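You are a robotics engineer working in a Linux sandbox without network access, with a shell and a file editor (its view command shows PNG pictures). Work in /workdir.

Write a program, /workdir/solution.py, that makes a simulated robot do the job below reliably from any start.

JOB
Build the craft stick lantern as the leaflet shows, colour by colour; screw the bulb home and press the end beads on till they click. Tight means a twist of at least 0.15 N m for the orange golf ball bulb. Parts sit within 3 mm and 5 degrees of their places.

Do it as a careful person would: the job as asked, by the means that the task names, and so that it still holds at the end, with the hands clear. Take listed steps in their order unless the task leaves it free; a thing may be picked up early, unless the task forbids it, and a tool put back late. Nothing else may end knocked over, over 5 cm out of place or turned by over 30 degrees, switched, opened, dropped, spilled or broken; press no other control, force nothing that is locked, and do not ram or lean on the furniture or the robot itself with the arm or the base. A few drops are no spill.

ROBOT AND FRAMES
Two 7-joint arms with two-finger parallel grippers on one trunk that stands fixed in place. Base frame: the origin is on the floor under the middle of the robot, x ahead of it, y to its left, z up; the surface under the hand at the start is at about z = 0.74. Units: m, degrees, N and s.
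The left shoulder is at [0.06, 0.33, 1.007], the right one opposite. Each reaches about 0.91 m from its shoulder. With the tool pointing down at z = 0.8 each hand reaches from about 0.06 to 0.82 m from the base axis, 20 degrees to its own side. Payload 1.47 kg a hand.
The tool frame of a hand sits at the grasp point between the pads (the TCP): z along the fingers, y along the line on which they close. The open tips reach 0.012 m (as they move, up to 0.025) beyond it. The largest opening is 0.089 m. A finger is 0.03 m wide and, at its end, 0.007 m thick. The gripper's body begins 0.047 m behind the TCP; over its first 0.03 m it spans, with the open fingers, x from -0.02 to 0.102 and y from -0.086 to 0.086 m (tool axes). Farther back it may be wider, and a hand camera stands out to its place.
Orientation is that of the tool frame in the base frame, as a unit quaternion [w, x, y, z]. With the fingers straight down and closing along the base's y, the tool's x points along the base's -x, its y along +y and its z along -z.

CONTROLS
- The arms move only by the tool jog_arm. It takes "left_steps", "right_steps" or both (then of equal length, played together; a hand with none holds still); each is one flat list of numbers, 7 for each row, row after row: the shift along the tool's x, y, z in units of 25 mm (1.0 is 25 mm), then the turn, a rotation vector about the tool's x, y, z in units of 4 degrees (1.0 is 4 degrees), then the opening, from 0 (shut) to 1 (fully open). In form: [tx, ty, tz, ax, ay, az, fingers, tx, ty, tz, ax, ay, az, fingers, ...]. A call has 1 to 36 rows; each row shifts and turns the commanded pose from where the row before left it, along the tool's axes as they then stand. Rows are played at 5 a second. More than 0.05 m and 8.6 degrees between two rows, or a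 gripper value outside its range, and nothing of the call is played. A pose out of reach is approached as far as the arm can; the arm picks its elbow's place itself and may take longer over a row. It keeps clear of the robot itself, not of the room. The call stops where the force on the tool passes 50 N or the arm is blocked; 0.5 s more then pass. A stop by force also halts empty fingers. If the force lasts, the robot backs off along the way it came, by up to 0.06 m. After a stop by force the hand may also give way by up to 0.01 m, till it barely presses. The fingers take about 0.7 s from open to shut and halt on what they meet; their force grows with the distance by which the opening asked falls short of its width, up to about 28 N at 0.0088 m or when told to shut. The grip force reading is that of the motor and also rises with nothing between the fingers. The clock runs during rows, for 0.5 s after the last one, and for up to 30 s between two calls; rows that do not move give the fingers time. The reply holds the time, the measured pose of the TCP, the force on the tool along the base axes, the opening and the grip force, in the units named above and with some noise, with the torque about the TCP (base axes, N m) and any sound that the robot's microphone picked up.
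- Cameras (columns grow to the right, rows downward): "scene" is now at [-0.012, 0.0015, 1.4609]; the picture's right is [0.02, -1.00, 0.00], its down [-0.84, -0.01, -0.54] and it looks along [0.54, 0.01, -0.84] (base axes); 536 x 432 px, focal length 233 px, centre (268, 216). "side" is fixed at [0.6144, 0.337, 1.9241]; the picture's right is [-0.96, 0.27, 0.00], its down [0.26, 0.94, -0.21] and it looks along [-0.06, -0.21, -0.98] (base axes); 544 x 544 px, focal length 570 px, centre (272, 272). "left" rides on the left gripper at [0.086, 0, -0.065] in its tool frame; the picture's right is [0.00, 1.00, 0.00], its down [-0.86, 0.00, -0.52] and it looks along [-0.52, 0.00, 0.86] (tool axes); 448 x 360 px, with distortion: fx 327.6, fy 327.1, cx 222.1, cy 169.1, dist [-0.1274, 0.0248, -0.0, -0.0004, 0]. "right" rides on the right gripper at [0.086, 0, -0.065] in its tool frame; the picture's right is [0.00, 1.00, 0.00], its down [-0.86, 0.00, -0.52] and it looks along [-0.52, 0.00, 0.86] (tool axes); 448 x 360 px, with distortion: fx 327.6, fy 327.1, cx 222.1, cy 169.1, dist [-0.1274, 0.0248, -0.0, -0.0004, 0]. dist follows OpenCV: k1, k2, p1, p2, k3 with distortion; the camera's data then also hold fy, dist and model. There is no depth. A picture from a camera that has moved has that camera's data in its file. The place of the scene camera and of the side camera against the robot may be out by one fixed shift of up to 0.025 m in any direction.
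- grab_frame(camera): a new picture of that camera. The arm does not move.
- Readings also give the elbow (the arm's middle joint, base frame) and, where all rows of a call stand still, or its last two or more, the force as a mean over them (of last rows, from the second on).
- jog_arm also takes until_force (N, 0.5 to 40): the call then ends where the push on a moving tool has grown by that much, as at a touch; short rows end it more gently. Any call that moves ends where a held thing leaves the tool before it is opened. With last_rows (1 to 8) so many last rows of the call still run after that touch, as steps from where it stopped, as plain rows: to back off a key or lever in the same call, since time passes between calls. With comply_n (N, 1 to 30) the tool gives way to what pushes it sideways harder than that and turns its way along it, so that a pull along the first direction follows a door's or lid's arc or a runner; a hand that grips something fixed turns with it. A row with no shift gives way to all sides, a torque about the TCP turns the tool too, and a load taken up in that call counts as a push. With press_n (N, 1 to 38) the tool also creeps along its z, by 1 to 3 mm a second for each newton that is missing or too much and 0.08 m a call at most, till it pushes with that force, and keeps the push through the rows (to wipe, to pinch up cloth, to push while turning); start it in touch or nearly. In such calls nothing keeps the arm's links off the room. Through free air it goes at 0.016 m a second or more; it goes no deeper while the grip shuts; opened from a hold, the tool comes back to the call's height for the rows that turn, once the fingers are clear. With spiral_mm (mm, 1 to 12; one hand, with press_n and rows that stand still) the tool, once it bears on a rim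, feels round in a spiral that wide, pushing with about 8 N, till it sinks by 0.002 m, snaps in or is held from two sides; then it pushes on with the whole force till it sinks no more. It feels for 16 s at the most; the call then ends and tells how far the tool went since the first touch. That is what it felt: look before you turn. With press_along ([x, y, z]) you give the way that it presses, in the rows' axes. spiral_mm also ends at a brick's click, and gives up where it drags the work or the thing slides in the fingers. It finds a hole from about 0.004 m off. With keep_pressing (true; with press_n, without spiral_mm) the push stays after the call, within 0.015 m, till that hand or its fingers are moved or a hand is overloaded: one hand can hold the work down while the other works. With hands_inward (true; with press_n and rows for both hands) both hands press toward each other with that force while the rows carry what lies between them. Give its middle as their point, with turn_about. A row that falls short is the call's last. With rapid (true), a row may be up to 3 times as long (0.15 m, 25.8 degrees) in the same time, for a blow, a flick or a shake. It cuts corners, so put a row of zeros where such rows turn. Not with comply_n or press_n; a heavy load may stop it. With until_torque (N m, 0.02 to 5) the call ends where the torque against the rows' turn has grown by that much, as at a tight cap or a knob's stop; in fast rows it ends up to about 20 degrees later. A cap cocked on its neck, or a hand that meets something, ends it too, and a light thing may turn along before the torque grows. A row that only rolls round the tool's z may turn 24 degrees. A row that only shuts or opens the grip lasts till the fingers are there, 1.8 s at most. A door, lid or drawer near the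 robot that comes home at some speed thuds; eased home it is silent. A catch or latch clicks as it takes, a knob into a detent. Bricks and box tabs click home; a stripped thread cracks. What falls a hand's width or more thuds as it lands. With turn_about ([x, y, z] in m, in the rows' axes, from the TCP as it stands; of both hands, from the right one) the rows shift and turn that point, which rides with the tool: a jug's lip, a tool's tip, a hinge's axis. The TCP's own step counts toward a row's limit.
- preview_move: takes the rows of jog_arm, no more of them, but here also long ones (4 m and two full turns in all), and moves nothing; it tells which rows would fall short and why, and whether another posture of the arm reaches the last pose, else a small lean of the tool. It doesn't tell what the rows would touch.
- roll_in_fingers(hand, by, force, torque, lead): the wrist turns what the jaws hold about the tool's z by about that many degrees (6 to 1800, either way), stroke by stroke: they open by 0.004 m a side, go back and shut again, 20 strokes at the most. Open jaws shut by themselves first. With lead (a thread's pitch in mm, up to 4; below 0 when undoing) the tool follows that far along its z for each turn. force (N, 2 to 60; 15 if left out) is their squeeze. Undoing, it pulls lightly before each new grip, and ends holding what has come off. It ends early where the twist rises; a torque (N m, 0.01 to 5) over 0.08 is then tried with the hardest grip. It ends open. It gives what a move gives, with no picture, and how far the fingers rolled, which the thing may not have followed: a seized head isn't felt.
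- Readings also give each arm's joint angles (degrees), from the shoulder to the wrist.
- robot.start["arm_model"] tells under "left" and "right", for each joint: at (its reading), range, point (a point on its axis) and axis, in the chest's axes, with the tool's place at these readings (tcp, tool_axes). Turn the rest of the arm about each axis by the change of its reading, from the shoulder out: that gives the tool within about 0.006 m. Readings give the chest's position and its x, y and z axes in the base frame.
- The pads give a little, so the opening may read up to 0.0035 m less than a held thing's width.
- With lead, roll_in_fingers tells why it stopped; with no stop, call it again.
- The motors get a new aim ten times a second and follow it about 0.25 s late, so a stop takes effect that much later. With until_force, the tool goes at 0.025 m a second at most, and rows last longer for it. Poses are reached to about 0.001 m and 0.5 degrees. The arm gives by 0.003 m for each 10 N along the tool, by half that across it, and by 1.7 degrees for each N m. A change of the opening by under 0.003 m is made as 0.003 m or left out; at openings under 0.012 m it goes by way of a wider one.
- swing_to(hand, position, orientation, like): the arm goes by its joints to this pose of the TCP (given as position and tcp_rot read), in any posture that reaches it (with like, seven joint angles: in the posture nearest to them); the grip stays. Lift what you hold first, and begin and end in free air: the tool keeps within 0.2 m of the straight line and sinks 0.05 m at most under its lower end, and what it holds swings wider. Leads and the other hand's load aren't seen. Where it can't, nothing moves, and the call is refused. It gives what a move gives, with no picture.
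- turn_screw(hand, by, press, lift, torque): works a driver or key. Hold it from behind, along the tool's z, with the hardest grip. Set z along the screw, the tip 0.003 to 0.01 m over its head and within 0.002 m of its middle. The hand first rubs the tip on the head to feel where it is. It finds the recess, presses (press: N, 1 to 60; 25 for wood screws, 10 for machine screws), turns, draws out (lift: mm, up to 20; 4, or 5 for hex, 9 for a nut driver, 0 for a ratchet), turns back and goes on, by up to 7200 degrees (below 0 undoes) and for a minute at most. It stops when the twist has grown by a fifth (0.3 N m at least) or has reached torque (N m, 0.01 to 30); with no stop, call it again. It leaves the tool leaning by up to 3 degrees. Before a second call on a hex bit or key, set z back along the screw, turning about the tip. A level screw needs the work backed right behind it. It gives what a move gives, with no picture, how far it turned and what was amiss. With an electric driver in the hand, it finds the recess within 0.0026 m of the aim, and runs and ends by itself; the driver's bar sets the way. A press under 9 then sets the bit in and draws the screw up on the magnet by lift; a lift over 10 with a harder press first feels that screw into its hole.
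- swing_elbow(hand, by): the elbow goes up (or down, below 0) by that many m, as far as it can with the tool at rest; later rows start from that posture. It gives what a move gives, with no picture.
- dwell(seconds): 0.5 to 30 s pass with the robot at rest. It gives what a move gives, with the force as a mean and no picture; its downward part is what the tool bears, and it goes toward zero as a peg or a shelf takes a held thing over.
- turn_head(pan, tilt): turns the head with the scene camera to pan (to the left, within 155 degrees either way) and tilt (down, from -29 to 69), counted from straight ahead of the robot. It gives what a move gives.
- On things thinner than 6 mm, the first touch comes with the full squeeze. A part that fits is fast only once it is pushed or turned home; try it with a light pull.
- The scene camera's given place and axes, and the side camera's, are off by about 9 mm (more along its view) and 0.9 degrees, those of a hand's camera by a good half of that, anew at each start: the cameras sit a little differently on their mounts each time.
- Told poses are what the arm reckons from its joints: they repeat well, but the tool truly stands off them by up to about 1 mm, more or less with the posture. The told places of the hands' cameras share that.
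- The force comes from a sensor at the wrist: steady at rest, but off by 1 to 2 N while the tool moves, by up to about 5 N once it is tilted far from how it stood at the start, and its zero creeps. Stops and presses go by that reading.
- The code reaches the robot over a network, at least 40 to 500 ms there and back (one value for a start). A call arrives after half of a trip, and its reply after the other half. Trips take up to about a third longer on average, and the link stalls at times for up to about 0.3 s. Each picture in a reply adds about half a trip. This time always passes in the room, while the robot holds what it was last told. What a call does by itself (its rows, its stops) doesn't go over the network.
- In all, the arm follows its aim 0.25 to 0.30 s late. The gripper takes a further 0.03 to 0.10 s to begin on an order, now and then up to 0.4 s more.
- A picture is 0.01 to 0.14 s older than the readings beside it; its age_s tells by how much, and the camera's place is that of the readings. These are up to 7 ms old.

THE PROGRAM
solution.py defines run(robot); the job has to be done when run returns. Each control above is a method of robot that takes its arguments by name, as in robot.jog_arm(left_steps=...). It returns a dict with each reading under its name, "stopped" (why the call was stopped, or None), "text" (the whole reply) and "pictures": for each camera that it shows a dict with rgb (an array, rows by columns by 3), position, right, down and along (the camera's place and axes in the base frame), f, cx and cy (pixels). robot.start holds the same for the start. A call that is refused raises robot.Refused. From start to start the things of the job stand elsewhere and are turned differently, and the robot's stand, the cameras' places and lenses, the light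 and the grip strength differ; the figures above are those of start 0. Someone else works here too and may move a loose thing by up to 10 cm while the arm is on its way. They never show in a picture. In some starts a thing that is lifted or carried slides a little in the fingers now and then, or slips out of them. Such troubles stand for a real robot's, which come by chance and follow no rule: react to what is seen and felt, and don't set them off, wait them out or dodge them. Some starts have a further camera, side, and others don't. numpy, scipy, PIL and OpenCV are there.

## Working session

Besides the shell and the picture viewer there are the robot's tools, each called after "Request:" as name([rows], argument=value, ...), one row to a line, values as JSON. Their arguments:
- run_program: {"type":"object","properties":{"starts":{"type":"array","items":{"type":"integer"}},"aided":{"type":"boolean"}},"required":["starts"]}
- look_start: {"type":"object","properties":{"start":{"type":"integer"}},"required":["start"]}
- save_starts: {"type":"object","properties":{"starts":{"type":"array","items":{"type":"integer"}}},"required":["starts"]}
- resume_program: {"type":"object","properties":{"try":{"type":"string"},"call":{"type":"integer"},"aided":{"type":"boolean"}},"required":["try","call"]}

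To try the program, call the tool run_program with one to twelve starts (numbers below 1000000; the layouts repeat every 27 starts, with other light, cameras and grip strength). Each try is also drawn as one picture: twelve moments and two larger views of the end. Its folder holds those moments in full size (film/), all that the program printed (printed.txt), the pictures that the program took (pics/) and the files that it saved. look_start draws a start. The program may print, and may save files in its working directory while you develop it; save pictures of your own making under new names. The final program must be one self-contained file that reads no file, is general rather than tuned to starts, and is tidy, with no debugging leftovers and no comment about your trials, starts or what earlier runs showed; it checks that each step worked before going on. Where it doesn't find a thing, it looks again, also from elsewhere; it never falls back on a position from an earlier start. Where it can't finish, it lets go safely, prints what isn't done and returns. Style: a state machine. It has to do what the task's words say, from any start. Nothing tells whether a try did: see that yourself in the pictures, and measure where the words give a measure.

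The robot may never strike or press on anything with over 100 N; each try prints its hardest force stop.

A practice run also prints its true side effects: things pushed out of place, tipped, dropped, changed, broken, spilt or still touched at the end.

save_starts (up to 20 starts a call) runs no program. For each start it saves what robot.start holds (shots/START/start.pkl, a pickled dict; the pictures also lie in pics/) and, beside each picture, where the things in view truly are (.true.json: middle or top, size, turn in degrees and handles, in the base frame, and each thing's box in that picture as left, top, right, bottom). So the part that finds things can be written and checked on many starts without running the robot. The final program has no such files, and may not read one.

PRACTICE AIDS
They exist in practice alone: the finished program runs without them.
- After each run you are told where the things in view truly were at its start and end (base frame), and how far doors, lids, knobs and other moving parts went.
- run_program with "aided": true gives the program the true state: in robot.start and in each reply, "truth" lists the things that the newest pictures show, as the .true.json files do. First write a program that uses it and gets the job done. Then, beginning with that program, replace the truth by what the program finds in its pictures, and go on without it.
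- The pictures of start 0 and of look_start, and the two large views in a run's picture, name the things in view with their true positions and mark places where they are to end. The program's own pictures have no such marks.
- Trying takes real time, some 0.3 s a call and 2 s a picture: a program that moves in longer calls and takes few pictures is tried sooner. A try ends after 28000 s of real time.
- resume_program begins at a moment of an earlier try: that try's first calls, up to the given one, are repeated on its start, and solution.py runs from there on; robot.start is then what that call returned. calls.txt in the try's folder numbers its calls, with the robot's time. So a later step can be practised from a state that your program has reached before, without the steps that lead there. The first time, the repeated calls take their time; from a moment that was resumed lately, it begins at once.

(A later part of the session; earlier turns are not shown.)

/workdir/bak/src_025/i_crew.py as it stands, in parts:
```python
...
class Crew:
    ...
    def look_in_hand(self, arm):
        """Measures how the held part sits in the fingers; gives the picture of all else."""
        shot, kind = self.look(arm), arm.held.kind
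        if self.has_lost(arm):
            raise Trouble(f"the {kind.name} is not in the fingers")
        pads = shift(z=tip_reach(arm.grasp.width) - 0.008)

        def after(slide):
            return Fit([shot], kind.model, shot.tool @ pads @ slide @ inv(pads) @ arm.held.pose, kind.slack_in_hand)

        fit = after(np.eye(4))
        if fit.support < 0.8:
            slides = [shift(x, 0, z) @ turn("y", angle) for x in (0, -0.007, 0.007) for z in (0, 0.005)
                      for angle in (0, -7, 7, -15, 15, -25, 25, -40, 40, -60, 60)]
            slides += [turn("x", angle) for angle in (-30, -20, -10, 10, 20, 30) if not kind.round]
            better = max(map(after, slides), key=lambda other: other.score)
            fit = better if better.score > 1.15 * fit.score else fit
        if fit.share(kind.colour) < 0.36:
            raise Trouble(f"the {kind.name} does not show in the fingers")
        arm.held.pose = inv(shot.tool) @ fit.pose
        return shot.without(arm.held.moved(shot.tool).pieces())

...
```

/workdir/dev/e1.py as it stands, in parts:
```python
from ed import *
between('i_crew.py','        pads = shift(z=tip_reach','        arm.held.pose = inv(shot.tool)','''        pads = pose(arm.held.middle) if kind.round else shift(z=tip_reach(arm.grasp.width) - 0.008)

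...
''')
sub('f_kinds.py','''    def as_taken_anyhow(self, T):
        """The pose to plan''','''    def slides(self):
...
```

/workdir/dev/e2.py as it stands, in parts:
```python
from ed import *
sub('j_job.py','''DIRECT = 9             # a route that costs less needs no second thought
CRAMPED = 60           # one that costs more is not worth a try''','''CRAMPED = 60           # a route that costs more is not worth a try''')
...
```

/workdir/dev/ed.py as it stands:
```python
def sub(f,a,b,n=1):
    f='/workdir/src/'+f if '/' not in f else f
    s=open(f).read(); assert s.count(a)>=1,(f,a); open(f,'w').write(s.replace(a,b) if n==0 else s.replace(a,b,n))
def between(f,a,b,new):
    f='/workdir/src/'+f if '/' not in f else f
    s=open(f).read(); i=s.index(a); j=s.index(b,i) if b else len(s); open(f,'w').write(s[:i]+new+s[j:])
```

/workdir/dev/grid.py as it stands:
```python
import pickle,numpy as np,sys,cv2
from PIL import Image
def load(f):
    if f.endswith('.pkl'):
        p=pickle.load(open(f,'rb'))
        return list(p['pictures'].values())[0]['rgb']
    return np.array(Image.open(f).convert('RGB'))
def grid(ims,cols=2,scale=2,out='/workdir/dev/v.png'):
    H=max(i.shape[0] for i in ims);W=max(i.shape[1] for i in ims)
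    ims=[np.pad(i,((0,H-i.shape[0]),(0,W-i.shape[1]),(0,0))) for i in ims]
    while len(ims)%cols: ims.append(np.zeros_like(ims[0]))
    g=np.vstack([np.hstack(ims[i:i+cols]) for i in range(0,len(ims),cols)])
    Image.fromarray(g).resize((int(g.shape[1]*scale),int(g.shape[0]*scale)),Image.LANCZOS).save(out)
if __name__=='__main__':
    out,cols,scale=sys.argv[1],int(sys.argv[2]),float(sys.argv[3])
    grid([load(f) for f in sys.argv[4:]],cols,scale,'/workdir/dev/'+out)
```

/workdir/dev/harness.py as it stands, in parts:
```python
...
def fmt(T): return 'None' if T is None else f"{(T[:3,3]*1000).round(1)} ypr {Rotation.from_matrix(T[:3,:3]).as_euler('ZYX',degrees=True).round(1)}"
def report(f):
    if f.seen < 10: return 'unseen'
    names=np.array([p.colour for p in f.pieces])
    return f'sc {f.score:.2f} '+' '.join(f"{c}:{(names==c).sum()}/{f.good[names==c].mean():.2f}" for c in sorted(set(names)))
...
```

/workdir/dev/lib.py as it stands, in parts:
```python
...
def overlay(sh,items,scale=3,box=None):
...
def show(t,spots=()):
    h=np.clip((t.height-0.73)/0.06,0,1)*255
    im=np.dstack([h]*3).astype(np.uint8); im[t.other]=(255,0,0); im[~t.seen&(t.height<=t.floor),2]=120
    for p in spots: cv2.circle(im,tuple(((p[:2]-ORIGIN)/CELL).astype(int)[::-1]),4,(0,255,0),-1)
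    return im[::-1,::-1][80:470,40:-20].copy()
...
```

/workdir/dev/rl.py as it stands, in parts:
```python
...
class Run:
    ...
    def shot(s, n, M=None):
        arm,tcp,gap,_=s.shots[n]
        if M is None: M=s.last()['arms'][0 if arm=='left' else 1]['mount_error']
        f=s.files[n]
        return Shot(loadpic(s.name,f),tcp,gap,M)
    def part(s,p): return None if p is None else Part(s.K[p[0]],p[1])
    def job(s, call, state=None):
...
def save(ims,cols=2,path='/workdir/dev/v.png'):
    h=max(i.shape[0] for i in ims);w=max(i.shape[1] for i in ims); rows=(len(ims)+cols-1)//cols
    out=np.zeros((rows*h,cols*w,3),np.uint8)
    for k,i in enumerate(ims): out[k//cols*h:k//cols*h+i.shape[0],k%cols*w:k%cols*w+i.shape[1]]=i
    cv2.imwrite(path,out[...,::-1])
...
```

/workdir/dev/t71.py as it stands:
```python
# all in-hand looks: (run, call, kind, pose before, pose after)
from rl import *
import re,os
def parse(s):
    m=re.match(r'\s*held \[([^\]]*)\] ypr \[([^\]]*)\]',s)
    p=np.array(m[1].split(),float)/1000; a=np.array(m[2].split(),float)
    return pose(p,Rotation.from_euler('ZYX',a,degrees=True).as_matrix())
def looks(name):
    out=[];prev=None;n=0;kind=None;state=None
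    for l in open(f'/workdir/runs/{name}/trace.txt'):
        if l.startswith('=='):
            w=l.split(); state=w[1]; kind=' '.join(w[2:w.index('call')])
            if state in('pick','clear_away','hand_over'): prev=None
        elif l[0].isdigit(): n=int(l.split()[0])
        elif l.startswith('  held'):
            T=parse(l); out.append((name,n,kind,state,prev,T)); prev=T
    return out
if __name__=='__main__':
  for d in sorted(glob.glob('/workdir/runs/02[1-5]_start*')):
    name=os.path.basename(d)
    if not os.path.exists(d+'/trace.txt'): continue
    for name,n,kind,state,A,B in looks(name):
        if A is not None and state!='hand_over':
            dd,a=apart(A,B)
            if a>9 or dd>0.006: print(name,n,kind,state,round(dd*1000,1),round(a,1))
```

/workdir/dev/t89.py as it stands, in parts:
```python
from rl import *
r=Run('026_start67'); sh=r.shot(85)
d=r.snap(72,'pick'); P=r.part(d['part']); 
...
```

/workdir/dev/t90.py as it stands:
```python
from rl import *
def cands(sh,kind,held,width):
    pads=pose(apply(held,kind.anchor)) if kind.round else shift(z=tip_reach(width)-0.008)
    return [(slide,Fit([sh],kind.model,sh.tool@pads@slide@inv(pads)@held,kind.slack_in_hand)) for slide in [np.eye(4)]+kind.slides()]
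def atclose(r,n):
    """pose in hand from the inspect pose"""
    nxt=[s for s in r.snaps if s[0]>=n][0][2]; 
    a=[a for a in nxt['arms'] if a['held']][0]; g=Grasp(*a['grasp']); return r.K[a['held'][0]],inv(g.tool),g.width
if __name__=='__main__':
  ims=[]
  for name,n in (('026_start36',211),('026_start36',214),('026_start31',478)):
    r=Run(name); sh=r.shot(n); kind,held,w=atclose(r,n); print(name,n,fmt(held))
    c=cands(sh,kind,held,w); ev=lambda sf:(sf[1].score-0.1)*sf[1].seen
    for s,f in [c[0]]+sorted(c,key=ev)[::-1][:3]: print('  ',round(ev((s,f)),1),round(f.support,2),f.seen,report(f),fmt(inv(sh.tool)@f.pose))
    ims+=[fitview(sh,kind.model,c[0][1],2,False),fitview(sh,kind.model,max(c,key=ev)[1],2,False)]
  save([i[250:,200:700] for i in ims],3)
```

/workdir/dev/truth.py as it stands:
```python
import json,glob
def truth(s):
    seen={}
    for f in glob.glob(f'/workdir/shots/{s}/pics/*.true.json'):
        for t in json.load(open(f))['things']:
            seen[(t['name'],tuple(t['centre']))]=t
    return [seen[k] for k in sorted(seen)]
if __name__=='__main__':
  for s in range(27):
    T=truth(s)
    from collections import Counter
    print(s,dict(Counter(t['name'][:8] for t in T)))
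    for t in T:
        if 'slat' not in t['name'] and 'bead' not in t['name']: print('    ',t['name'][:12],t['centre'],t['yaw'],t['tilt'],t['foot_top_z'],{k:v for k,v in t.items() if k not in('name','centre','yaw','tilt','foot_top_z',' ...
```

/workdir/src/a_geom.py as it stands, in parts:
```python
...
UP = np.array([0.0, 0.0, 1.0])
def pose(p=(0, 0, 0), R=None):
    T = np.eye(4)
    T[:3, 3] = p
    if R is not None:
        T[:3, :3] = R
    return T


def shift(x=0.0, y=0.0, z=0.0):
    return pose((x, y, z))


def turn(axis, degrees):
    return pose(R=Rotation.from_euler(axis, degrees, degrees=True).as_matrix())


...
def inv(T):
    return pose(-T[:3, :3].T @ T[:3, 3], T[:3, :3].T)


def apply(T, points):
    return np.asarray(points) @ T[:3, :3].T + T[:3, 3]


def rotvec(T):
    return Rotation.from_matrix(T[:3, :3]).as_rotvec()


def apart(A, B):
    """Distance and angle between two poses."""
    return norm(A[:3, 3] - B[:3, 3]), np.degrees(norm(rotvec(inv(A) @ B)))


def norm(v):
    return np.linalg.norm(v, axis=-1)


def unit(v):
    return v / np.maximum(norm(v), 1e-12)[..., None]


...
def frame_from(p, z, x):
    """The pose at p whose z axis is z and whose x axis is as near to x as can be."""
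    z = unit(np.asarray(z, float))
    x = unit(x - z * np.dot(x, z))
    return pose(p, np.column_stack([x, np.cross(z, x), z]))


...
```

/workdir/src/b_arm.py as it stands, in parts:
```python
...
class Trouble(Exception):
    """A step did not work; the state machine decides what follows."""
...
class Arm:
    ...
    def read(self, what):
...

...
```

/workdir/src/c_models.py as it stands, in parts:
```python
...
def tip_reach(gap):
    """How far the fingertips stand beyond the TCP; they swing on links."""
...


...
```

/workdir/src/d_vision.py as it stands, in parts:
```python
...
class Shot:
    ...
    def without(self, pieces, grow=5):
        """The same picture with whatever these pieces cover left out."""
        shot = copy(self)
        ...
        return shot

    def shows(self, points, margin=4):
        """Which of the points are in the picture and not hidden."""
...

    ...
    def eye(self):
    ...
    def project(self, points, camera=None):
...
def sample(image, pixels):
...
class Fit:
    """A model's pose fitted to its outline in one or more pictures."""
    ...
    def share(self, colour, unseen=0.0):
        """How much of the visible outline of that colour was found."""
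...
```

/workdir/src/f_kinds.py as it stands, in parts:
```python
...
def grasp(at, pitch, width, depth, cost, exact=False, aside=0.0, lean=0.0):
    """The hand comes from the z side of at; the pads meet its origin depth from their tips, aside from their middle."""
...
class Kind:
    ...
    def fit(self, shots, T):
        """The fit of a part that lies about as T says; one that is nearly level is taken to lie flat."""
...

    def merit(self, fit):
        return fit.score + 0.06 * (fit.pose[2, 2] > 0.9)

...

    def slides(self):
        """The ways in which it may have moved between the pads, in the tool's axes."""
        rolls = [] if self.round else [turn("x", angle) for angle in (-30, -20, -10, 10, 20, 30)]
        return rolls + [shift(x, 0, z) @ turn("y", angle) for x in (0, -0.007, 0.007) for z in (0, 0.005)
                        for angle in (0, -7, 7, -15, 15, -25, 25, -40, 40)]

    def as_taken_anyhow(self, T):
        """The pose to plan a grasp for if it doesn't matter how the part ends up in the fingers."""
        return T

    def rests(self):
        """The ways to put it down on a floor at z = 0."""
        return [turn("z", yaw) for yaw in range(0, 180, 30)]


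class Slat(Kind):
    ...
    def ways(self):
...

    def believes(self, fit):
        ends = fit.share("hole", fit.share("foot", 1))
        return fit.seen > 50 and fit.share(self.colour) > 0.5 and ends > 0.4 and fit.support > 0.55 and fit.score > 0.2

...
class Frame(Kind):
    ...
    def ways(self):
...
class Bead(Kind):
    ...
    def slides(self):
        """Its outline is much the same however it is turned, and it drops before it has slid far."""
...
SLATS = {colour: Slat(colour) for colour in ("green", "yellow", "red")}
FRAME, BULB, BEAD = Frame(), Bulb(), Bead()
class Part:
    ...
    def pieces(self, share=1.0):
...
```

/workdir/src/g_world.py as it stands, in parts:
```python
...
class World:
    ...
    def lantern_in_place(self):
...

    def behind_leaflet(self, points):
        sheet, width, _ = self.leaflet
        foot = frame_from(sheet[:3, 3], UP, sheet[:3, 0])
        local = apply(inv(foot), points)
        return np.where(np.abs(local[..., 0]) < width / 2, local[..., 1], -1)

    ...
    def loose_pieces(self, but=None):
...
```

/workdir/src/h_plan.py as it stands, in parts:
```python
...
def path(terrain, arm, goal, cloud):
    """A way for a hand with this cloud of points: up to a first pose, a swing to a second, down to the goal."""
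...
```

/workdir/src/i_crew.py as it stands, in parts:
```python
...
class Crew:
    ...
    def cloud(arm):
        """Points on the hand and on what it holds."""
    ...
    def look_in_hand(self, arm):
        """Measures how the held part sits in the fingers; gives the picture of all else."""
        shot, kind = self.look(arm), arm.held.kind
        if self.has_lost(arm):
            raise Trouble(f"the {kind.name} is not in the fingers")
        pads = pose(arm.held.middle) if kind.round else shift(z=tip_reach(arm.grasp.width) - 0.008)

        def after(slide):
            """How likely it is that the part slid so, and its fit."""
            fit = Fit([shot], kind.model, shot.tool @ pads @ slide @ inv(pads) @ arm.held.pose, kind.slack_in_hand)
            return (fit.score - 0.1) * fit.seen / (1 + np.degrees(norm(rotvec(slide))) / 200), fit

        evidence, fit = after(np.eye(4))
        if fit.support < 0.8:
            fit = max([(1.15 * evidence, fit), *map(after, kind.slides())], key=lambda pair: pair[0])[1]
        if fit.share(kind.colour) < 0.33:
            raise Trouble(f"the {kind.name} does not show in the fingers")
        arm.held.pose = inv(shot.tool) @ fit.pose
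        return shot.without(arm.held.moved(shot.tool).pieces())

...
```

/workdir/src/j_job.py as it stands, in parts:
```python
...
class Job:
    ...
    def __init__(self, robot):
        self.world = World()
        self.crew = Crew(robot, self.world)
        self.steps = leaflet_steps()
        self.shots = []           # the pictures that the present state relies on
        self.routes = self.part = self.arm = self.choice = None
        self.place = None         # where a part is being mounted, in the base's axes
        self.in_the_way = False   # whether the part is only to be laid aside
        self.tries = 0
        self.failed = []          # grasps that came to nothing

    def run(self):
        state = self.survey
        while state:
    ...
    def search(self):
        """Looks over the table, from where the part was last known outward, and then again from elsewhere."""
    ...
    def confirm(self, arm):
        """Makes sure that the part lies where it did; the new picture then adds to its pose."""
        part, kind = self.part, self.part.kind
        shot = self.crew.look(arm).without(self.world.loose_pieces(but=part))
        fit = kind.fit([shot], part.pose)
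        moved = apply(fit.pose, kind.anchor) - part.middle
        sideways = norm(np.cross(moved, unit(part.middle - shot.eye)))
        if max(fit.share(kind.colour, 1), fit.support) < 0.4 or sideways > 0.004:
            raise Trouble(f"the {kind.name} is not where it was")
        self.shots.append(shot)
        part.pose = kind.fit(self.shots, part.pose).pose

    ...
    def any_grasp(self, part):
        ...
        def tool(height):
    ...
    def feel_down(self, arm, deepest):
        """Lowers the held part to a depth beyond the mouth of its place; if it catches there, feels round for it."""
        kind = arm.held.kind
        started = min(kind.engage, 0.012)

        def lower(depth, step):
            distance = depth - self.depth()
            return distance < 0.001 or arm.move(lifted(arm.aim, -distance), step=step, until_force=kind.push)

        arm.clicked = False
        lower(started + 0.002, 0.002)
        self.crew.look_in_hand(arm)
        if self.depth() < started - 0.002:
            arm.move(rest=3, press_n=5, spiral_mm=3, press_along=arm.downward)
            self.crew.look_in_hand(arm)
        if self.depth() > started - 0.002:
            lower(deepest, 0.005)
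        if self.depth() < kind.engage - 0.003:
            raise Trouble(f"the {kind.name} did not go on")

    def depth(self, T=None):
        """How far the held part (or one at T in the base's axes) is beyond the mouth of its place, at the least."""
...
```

View /workdir/dev/v.png

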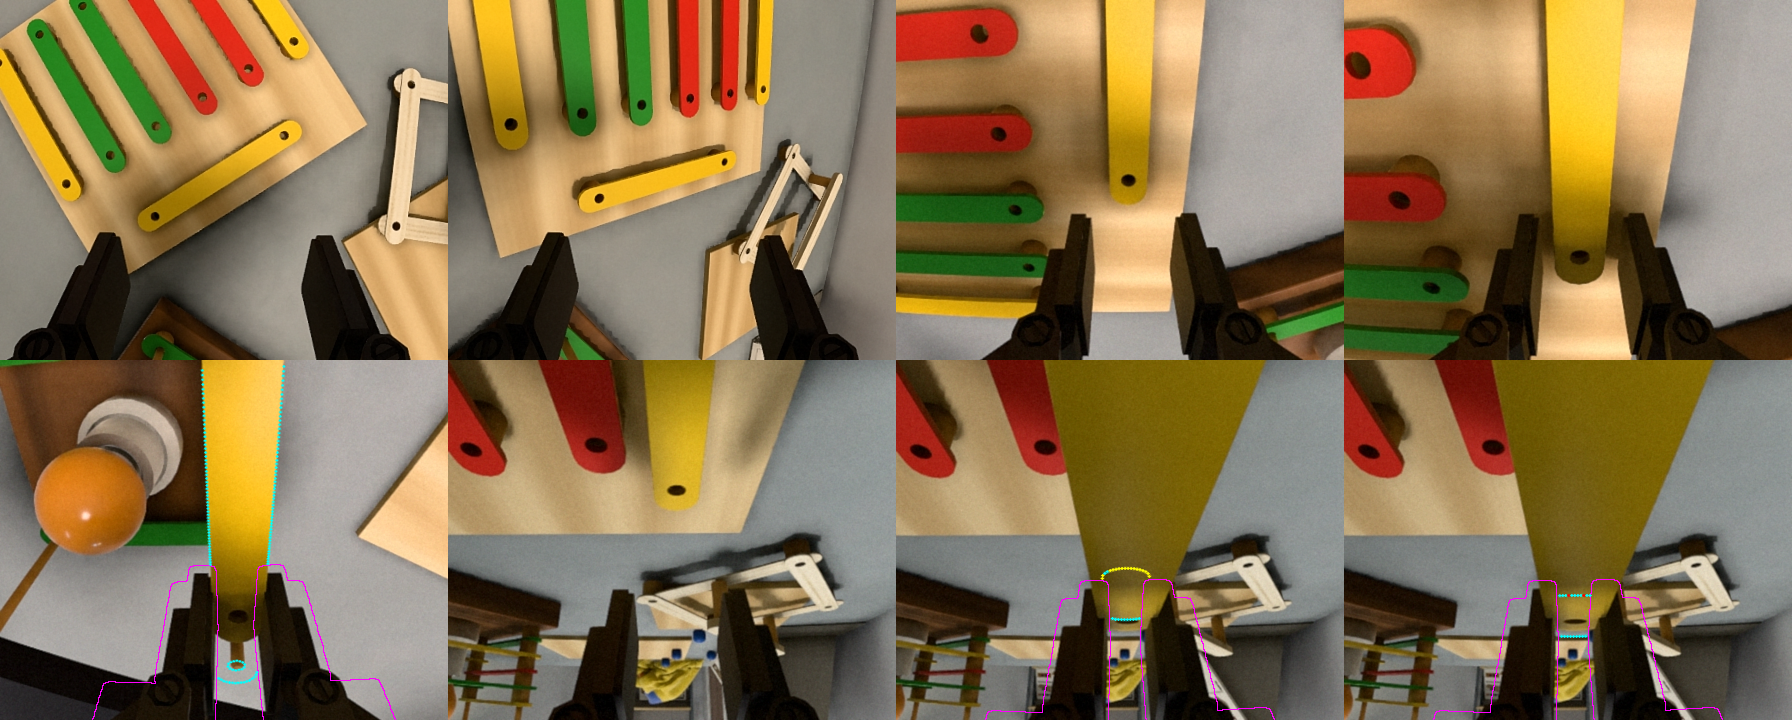

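```bash
cd /workdir/dev && cat > t92.py <<'E'
# stats of confirm and in-hand pictures
from t90 import *
from t71 import looks
import os,warnings; warnings.simplefilter('ignore')
def stats(f,T0):
    if f.seen<10: return dict(seen=f.seen,by={},pose=T0@f.pose,score=0)
    names=np.array([p.colour for p in f.pieces])
    return dict(seen=f.seen,by={c:(int((names==c).sum()),int(f.good[names==c].sum())) for c in set(names)},pose=T0@f.pose,score=f.score)
names=[os.path.basename(d) for d in sorted(glob.glob('/workdir/runs/02[3-6]_start*')) if os.path.exists(d+'/snaps.pkl')]
for name in names[int(sys.argv[1])::2]:
    r=Run(name); H=[];C=[]
    L=looks(name); ln={x[1] for x in L}
    for _,n,kn,state,A,B in L:
        if n not in r.shots: continue
        kind=r.K[kn]; sh=r.shot(n); w=r.shots[n][2]+0.001
        first=A is None or state=='hand_over'
        if first:
            try: k2,A,w=atclose(r,n)
            except IndexError: continue
            if k2 is not kind or state=='hand_over': continue
        f=Fit([sh],kind.model,sh.tool@A,kind.slack_in_hand)
        c=[(s,stats(g,inv(sh.tool))) for s,g in cands(sh,kind,A,w)[1:]] if f.support<0.8 else []
        H.append(dict(n=n,kind=kn,state=state,first=first,A=A,B=B,null=stats(f,inv(sh.tool)),c=c))
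    for i,(call,state,d) in enumerate(r.snaps[:-1]):
        if state in('pick','clear_away') and d['part']:
            P=r.part(d['part']); others=[r.part(p) for k,p in enumerate(d['parts']) if k!=d['index']]
            for j,n in enumerate([n for n in sorted(r.shots) if call<n<=r.snaps[i+1][0] and n not in ln][:2]):
                sh=r.shot(n).without([q for p in others for q in p.pieces()]); f=P.kind.fit([sh],P.pose)
                moved=apply(f.pose,P.kind.anchor)-P.middle
                C.append(dict(n=n,j=j,kind=P.kind.name,up=P.pose[2,2],null=stats(f,inv(P.pose)),side=norm(np.cross(moved,unit(P.middle-sh.eye)))))
    pickle.dump((H,C),open(f'hand_{name}.pkl','wb'))
E
(OMP_NUM_THREADS=1 python t92.py 0 & OMP_NUM_THREADS=1 python t92.py 1; wait) 2>&1 | tail -5; ls hand_*.pkl | wc -l
```

```text
34
```

```bash
cd /workdir/dev && cat > t93.py <<'E'
from lib import *
H=[];C=[]
for f in sorted(glob.glob('hand_*.pkl')):
    h,c=pickle.load(open(f,'rb'))
    for x in h+c: x['run']=f[5:-4]
    H+=h;C+=c
def sh(s,c,un=np.nan):
    n,g=s['by'].get(c,(0,0)); return g/n if n>5 else un
def sup(s): return sum(g for n,g in s['by'].values())/max(s['seen'],1)
def col(k): return {'bulb':'orange','bead':'blue','handle frame':'cream'}.get(k,k.split()[0])
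def grp(k): return 'slat' if 'slat' in k else k
def brief(s): return ' '.join(f"{c}:{g}/{n}" for c,(n,g) in sorted(s['by'].items()))
if __name__=='__main__':
  for nm,X in(('confirm',C),('hand',H)):
    for g in('slat','handle frame','bulb','bead'):
        Y=[x for x in X if grp(x['kind'])==g]; q=(0.5,2,10,50)
        print(nm,g,len(Y),'sup',np.percentile([sup(x['null']) for x in Y],q).round(2),'col',np.nanpercentile([sh(x['null'],col(x['kind'])) for x in Y],q).round(2),'hole',np.nanpercentile([sh(x['null'],'hole') for x in Y]+[1],q).round(2),np.isnan([sh(x['null'],'hole') for x in Y]).mean().round(2))
  for nm,X in(('confirm',C),('hand',H)):
    for x in X:
        if sh(x['null'],'hole')<0.5: print(nm,x['run'],x['n'],x['kind'],x.get('j'),round(x.get('up',0),1),brief(x['null']))
E
python t93.py
```

```text
confirm slat 661 sup [0.   0.54 0.92 0.99] col [0.   0.73 0.91 0.99] hole [0.05 0.67 0.88 1.  ] 0.01
confirm handle frame 100 sup [0.63 0.66 0.77 0.9 ] col [0.63 0.64 0.75 0.91] hole [0.61 0.83 0.91 1.  ] 0.0
confirm bulb 110 sup [0.63 0.66 0.74 0.84] col [0.71 0.72 0.81 0.92] hole [1. 1. 1. 1.] 1.0
confirm bead 306 sup [0.6  0.71 0.8  0.95] col [0.6  0.71 0.8  0.95] hole [1. 1. 1. 1.] 1.0
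hand slat 1243 sup [0.66 0.81 0.88 0.95] col [0.75 0.8  0.87 0.96] hole [0.2  0.51 0.79 1.  ] 0.0
hand handle frame 129 sup [0.65 0.71 0.78 0.83] col [0.66 0.7  0.76 0.83] hole [0.54 0.79 0.94 1.  ] 0.0
hand bulb 120 sup [0.55 0.59 0.64 0.77] col [0.54 0.59 0.64 0.78] hole [1. 1. 1. 1.] 1.0
hand bead 465 sup [0.41 0.47 0.62 0.96] col [0.41 0.47 0.62 0.96] hole [1. 1. 1. 1.] 1.0
confirm 023_start16 160 red slat 1 1.0 hole:5/34 red:170/195
confirm 023_start16 209 red slat 1 1.0 hole:3/13 red:75/133
confirm 025_start54 173 green slat 0 1.0 green:0/200 hole:4/32
confirm 025_start59 214 yellow slat 0 1.0 hole:1/32 yellow:83/218
confirm 025_start61 113 green slat 0 1.0 green:0/199 hole:0/31
confirm 025_start61 254 yellow slat 1 1.0 hole:13/34 yellow:219/242
confirm 025_start73 295 red slat 1 1.0 hole:1/34 red:0/248
confirm 025_start78 370 green slat 0 1.0 green:0/187 hole:0/32
confirm 026_start36 203 yellow slat 0 1.0 hole:5/32 yellow:107/196
confirm 026_start36 207 yellow slat 1 1.0 hole:5/44 yellow:134/258
confirm 026_start64 167 green slat 1 1.0 green:0/249 hole:9/42
hand 023_start16 213 red slat None 0 hole:13/45 red:67/146
hand 024_start41 171 green slat None 0 green:145/145 hole:19/44
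hand 024_start41 354 green slat None 0 green:143/143 hole:19/46
hand 024_start41 596 handle frame None 0 cream:246/353 hole:8/33
hand 024_start49 164 green slat None 0 green:126/126 hole:11/37
hand 024_start49 350 green slat None 0 green:120/122 hole:17/37
hand 025_start59 151 green slat None 0 green:134/134 hole:4/39
hand 025_start61 435 green slat None 0 green:127/142 hole:11/23
hand 025_start61 622 red slat None 0 hole:16/42 red:104/139
hand 025_start66 391 green slat None 0 green:123/123 hole:12/36
hand 025_start74 348 red slat None 0 hole:18/37 red:97/136
hand 025_start75 179 green slat None 0 green:129/129 hole:2/35
hand 025_start78 343 green slat None 0 green:145/145 hole:20/43
hand 026_start28 342 green slat None 0 green:136/136 hole:5/28
hand 026_start28 346 green slat None 0 green:136/136 hole:8/28
hand 026_start30 173 green slat None 0 green:131/131 hole:15/33
hand 026_start31 402 green slat None 0 green:133/133 hole:3/37
hand 026_start36 211 yellow slat None 0 hole:0/44 yellow:82/147
hand 026_start36 214 yellow slat None 0 hole:1/46 yellow:95/129
hand 026_start36 217 yellow slat None 0 hole:3/34 yellow:103/126
hand 026_start36 221 yellow slat None 0 hole:6/14 yellow:113/130
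hand 026_start36 408 green slat None 0 green:137/137 hole:19/43
hand 026_start36 444 green slat None 0 green:138/138 hole:20/43
```

```bash
cd /workdir/dev && cat > t94.py <<'E'
from t93 import *
def ev(s): return sum(g-0.6*n for n,g in s['by'].values())
for x in H:
    if x['c']:
        k=SLATS['red'] if 'slat' in x['kind'] else {'bulb':BULB,'bead':BEAD,'handle frame':FRAME}[x['kind']]
        far=[(s,t) for s,t in x['c'] if norm(apply(t['pose'],k.joints)-apply(x['null']['pose'],k.joints)).max()>0.0025]
        if not far: continue
        s,t=max(far,key=lambda c:ev(c[1])); gain=ev(t)-ev(x['null'])
        if gain>3: print(x['run'][1:].replace('_start','/'),x['n'],x['kind'][:8],'F' if x['first'] else '',round(gain),'|',brief(x['null']),'|',brief(t),'|',((t['pose'][:3,3]-x['null']['pose'][:3,3])*1000).round(0),round(apart(t['pose'],x['null']['pose'])[1]))
print('moves of the null fit between looks')
for x in H:
    k=SLATS['red'] if 'slat' in x['kind'] else {'bulb':BULB,'bead':BEAD,'handle frame':FRAME}[x['kind']]
    if not x['first'] and norm(apply(x['A'],k.joints)-apply(x['null']['pose'],k.joints)).max()>0.0025: print(x['run'][1:].replace('_start','/'),x['n'],x['kind'][:8],((x['null']['pose'][:3,3]-x['A'][:3,3])*1000).round(1),round(apart(x['A'],x['null']['pose'])[1],1),round(sup(x['null']),2),end=' ; ')
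E
python t94.py | cut -c1-3500
```

```text
23/16 213 red slat F 30 | hole:13/45 red:67/146 | hole:25/46 red:77/131 | [ 7.  0. -0.] 4
24/41 146 green sl  10 | green:116/142 hole:23/45 | green:117/141 hole:30/43 | [-0. -0. -1.] 1
24/41 596 handle f F 152 | cream:246/353 hole:8/33 | cream:421/422 hole:25/31 | [-1. -1.  8.] 2
24/42 82 bulb  6 | metal:19/38 orange:54/91 | metal:26/35 orange:53/94 | [-4.  1. -0.] 4
25/54 102 bulb F 10 | metal:7/7 orange:69/95 | orange:87/104 | [ 6. -0. 37.] 42
25/56 71 bulb F 7 | metal:7/9 orange:80/104 | metal:15/21 orange:81/96 | [-1. -1. 18.] 20
25/59 151 green sl F 12 | green:134/134 hole:4/39 | green:135/135 hole:11/32 | [ 0. -2. -1.] 10
25/61 76 bulb  5 | metal:26/41 orange:58/95 | metal:28/44 orange:63/96 | [ 4. -0. -1.] 7
25/61 622 red slat F 50 | hole:16/42 red:104/139 | hole:41/43 red:135/148 | [ 3.  2. -1.] 8
25/66 473 yellow s  63 | foot:20/138 hole:38/38 | hole:37/37 yellow:94/155 | [ 2. -0.  3.] 5
25/73 586 handle f F 24 | cream:306/499 foot:0/4 hole:30/36 | cream:322/437 foot:7/27 hole:6/33 | [-9.  0. -6.] 14
25/74 85 bulb  10 | metal:26/35 orange:59/91 | metal:15/20 orange:69/88 | [-14.   1.  -2.] 15
25/74 97 bulb  22 | orange:63/89 | metal:25/33 orange:81/91 | [29. -0. 12.] 36
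25/74 100 bulb  20 | orange:62/89 | metal:25/33 orange:78/91 | [29. -0. 12.] 36
25/74 104 bulb  16 | orange:62/89 | metal:27/34 orange:73/92 | [31. -0. 12.] 37
25/74 107 bulb  29 | orange:55/89 | metal:27/39 orange:83/94 | [39. -0. 12.] 46
25/74 121 bulb  9 | metal:20/42 orange:61/96 | metal:25/37 orange:60/93 | [-6. -1.  1.] 6
25/74 477 yellow s F 16 | foot:1/45 hole:31/31 yellow:73/92 | foot:36/47 hole:31/31 yellow:56/94 | [ 2. -0.  0.] 1
25/75 179 green sl F 3 | green:129/129 hole:2/35 | green:126/133 hole:15/42 | [ 1. -0.  2.] 2
25/78 83 bulb  10 | metal:16/37 orange:69/97 | metal:17/21 orange:67/94 | [-16.   0.  -1.] 16
26/28 95 bulb  15 | metal:21/41 orange:58/92 | metal:16/22 orange:64/88 | [-15.   0.  -2.] 16
26/30 94 bulb  5 | metal:13/37 orange:73/92 | metal:16/20 orange:63/89 | [-15.   0.  -2.] 17
26/31 95 bulb  10 | metal:22/41 orange:39/76 | orange:43/71 | [-34.  -0. -13.] 41
26/31 545 red slat F 15 | hole:25/37 red:110/135 | hole:25/32 red:120/132 | [ 0. -2. -1.] 10
26/35 94 bulb  15 | metal:25/35 orange:55/88 | metal:16/21 orange:69/86 | [-14.  -1.  -2.] 14
26/36 211 yellow s F 28 | hole:0/44 yellow:82/147 | hole:0/47 yellow:102/130 | [ 7. -0.  0.] 0
26/36 214 yellow s  22 | hole:1/46 yellow:95/129 | hole:4/32 yellow:103/125 | [7. 0. 1.] 2
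26/36 217 yellow s  17 | hole:3/34 yellow:103/126 | hole:0/14 yellow:117/136 | [ 9. -0. -1.] 0
26/38 88 bulb  4 | black:6/6 metal:39/60 orange:86/112 | metal:48/59 orange:82/111 | [-2.  0.  2.] 4
26/38 91 bulb  5 | black:5/5 metal:36/61 orange:91/112 | metal:42/59 orange:91/112 | [-2. -0.  2.] 3
26/64 96 bulb  11 | metal:19/36 orange:58/90 | orange:65/87 | [-34.   0. -12.] 40
26/67 85 bulb F 5 | orange:58/86 | metal:4/4 orange:62/87 | [16.  0.  8.] 21
26/67 89 bulb  8 | metal:9/25 orange:74/87 | orange:76/87 | [-12.  -0.  -4.] 14
26/67 92 bulb  9 | metal:6/24 orange:74/87 | orange:74/86 | [-20.   0.  -8.] 24
moves of the null fit between looks
23/16 299 red slat [-0.7  0.1  2.8] 1.8 1.0 ; 24/37 233 yellow s [-0.1  0.   2.3] 0.7 0.92 ; 24/37 452 yellow s [-0.3 -0.1  2.4] 0.6 0.95 ; 24/42 495 red slat [-0.2  0.1  2.4] 0.8 0.97 ; 24/49 244 yellow s [-0.4 -0.3  1.6] 1.6 0.95 ; 25/54 379 red slat [-0.3 -0.   2.1] 0.6 0.94 ; 25/66 322 red slat [0.4 0.  2.4] 0.3 0.92 ; 25/70 165 green sl [ 0.2 -0.   2.2] 0.5 0.96 ; 25/70 210 yellow s [ 0.7 -0.1  0.8] 1.8 0.77 ; 25/73 481 yellow s [0.9 0.  1.2] 4.6 0.97 ; 25/78 275 red slat [-0.1 -0.1  2.5] 0.9 0.99 ; 26/30 468 yellow s [-0.2 -0.1  2.6] 0.8 0.89 ; 26/36 221 yellow s [ 0.6 -0.  -0.8] 2.4 0.83 ; 26/38 243 yellow s [0.  0.2 2.2] 0.6 0.95 ; 26/38 246 yellow s [-0.2  0.1  1.9] 0.7 0.91 ; 26/38 585 handle f [-0.3 -1.   5.2] 3.3 0.78 ; 26/64 358 red slat [-0.4 -0.1  1.9] 0.8 0.99 ; 
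```

```bash
cd /workdir/dev && python - <<'E'
from ed import *
between('i_crew.py','''        pads = pose(arm.held.middle) if kind.round''','''        arm.held.pose = inv(shot.tool) @ fit.pose''','''        pads = shift(z=tip_reach(arm.grasp.width) - 0.008)

        def after(slide):
            """How much speaks for such a slide (outline found less outline missed), and the fit from there."""
            fit = Fit([shot], kind.model, shot.tool @ pads @ slide @ inv(pads) @ arm.held.pose, kind.slack_in_hand)
            unlikely = 10 * (slide != np.eye(4)).any() + 1.2 * np.degrees(norm(rotvec(slide)))
            return (fit.support - 0.6) * fit.seen - unlikely, fit

        evidence, fit = after(np.eye(4))
        if fit.support < 0.8:
            fit = max([(evidence, fit), *map(after, kind.slides())], key=lambda pair: pair[0])[1]
        if fit.share(kind.colour, 1) < (0.33 if fit.share("hole", 1) > 0.25 else 0.9):
            raise Trouble(f"the {kind.name} does not sit in the fingers as it should")
''')
between('f_kinds.py','''        rolls = [] if self.round''','''    def as_taken_anyhow''','''        rolls = [turn("x", angle) for angle in (-30, -20, -10, 10, 20, 30)]
        return rolls + [shift(x, 0, z) @ turn("y", angle) for x in (0, -0.007, 0.007) for z in (0, 0.005)
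                        for angle in (0, -7, 7, -15, 15, -25, 25, -40, 40)]

''')
sub('f_kinds.py','''    def rests(self):
        return [shift(z=0.0225)''','''    def slides(self):
        """The globe hides too much of its cap for a turn to show."""
        return [shift(x, 0, z) for x in (0, -0.004, 0.004) for z in (0, 0.004, 0.008)]

    def rests(self):
        return [shift(z=0.0225)''')
sub('j_job.py','''        if max(fit.share(kind.colour, 1), fit.support) < 0.4 or sideways > 0.004:''',
'''        if max(fit.share(kind.colour, 1), fit.support) < 0.4 or fit.share("hole", 1) < 0.3 or sideways > 0.004:''')
sub('j_job.py','''        if self.depth() < kind.engage - 0.003:
            raise''','''        if not kind.engage - 0.003 < self.depth() < self.depth(self.place) + 0.005:
            raise''')
sub('j_job.py','''            self.place = None
            try:
                crew.look_in_hand(arm)
            except Trouble:
                return self.lay_aside
            return self.route
''','''            was_going_on, self.place = self.place is not None, None
            try:
                crew.look_in_hand(arm)
            except Trouble:
                return self.lay_aside
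            return self.lay_aside if was_going_on else self.route
''')
E
cat > t95.py <<'E'
# depth at release beyond the place, by kind
from lib import *
import re
out={}
for f in sorted(glob.glob('/workdir/runs/02[3-6]_start*/trace.txt')):
    L=open(f).read().split('\n'); inm=False
    for l in L:
        if l.startswith('=='):
            if inm and l.split()[1]=='check' and z is not None: out.setdefault(kind,[]).append(z)
            inm=l.split()[1]=='mount'; kind=l.split()[2]; z=None
        elif inm and l.startswith('  held'):
            z=float(re.search(r'rel \[([^\]]*)\]',l)[1].split()[2])
for k in('bulb','bead','handle'): print(k,np.percentile(out[k],(0,2,10,50,90,100)).round(1))
print(sorted(out['bulb']))
E
python t95.py; grep -n "def recover" -A36 ../src/j_job.py | tail -22
```

```text
bulb [54.7 59.7 65.4 66.2 67.  67.6]
bead [135.  135.9 136.9 137.4 138.1 141.8]
handle [117.8 123.8 130.5 131.1 131.8 131.9]
[54.7, 63.0, 65.2, 65.4, 65.4, 65.5, 65.5, 65.6, 65.9, 65.9, 66.0, 66.1, 66.1, 66.1, 66.2, 66.2, 66.2, 66.3, 66.3, 66.4, 66.4, 66.4, 66.5, 66.5, 66.6, 66.7, 66.7, 67.0, 67.2, 67.2, 67.6]
556-        if arm.held and crew.has_lost(arm):
557-            self.part = arm.held.moved(arm.tool)
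558-            crew.let_go(arm, arm.grasp.width + 0.008)
559-        if arm.held:
560-            arm.barred.append(arm.aim)
561-        depth = Terrain(self.world).sunk(apply(arm.aim, crew.cloud(arm)), 0.012)
562-        if depth > -0.03:
563-            arm.move(lifted(arm.aim, min(depth + 0.04, 0.09)), step=0.01)
564-        if arm.held:
565-            was_going_on, self.place = self.place is not None, None
566-            try:
567-                crew.look_in_hand(arm)
568-            except Trouble:
569-                return self.lay_aside
570-            return self.lay_aside if was_going_on else self.route
571-        if self.place is not None:
572-            return self.check
573-        arm.grip(0.07)
574-        self.world.observe(crew.look(arm))
575-        return self.choose if self.world.accounts_for(self.kind) else self.search
576-
577-    def stop(self):
```

```bash
cd /workdir/dev && python - <<'E'
from ed import *
sub('g_world.py','''    def behind_leaflet(self, points):''','''    def find_stray(self, shots, kind):
        """A part that has fallen on the lantern, by where its colour shows from most sides; or None."""
        known = [piece for piece in self.lantern_in_place() + self.loose_pieces() if piece.colour == kind.colour]
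        shots = [shot.without(known) for shot in shots]
        room = apply(self.base, np.moveaxis(np.mgrid[-40:40, -40:40, :60], 0, -1).reshape(80, -1, 3) * 0.004)
        votes = sum(shot.shows(room) * (2 * sample(shot.colours[kind.colour], shot.project(room)) - 1) for shot in shots)
        filled = votes.reshape(80, 80, -1) > 1.5
        labels = (ndimage.label(ndimage.binary_dilation(filled, iterations=3))[0] * filled).ravel()
        sizes = np.bincount(labels)[1:]
        clouds = [room.reshape(-1, 3)[labels == k + 1] for k in np.argsort(-sizes)[:3] if sizes[k] > 15]
        fits = [kind.fit(shots, kind.fit(shots, T).pose) for cloud in clouds for T in kind.fillings(cloud)]
        fit = max(filter(kind.believes, fits), key=kind.merit, default=None)
        return fit and Part(kind, fit.pose)

    def behind_leaflet(self, points):''')
sub('f_kinds.py','''    def merit(self, fit):
        return fit.score + 0.06''','''    def fillings(self, cloud):
        """Rough poses for a part that fills a cloud of points."""
        yaws = (0,) if self.round else range(0, 90, 10)
        return [pose(cloud.mean(0)) @ turn("z", yaw) @ way @ pose(-self.anchor) for yaw in yaws for _, way in self.ways()]

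    def merit(self, fit):
        return fit.score + 0.06''')
sub('f_kinds.py','''    def believes(self, fit):
        ends =''','''    def fillings(self, cloud):
        middle = cloud.mean(0)
        along = np.linalg.svd(cloud - middle, full_matrices=False)[2][0]
        low, high = np.percentile((cloud - middle) @ along, (1, 99))
        lying = frame_from(middle, np.cross(along, np.cross(UP, along)), along)
        return [lying @ shift(x) @ turn("x", roll) @ pose(-self.anchor)
                for x in (low + 0.072, (low + high) / 2, high - 0.072) for roll in range(0, 360, 30)]

    def believes(self, fit):
        ends =''')
E
cat > t96.py <<'E'
from rl import *
import time
ims=[]
for name,call,ns in(('026_start36',239,(226,230,234,239)),('026_start67',115,(103,107,111,115))):
    r=Run(name); job=r.job(call,'recover'); shots=[r.shot(n) for n in ns]
    t=time.time(); P=job.world.find_stray(shots,job.kind); print(name,round(time.time()-t,1),P and fmt(P.pose),P and P.middle)
    if P:
        print(report(job.kind.fit(shots,P.pose)))
        ims+=[overlay(s,[(P.kind.model,P.pose)],1) for s in shots]
        job.world.parts.append(P); c=job.any_grasp(P); print('grasp',round(c.cost,1),c.arm and c.arm.name,c.tool is not None and fmt(c.tool))
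save(ims,4)
E
python t96.py
```

```text
026_start36 2.9 [626.7  55.8 839.5] ypr [ 25.68 -79.37   0.38] [0.6143 0.0498 0.8421]
foot:93/0.77/-0.06 hole:36/0.94/-0.39 yellow:349/0.93/+0.15
grasp 3.2 right [605.6  45.4 888.6] ypr [  25.97  -49.37 -179.89]
026_start67 3.1 None None
```

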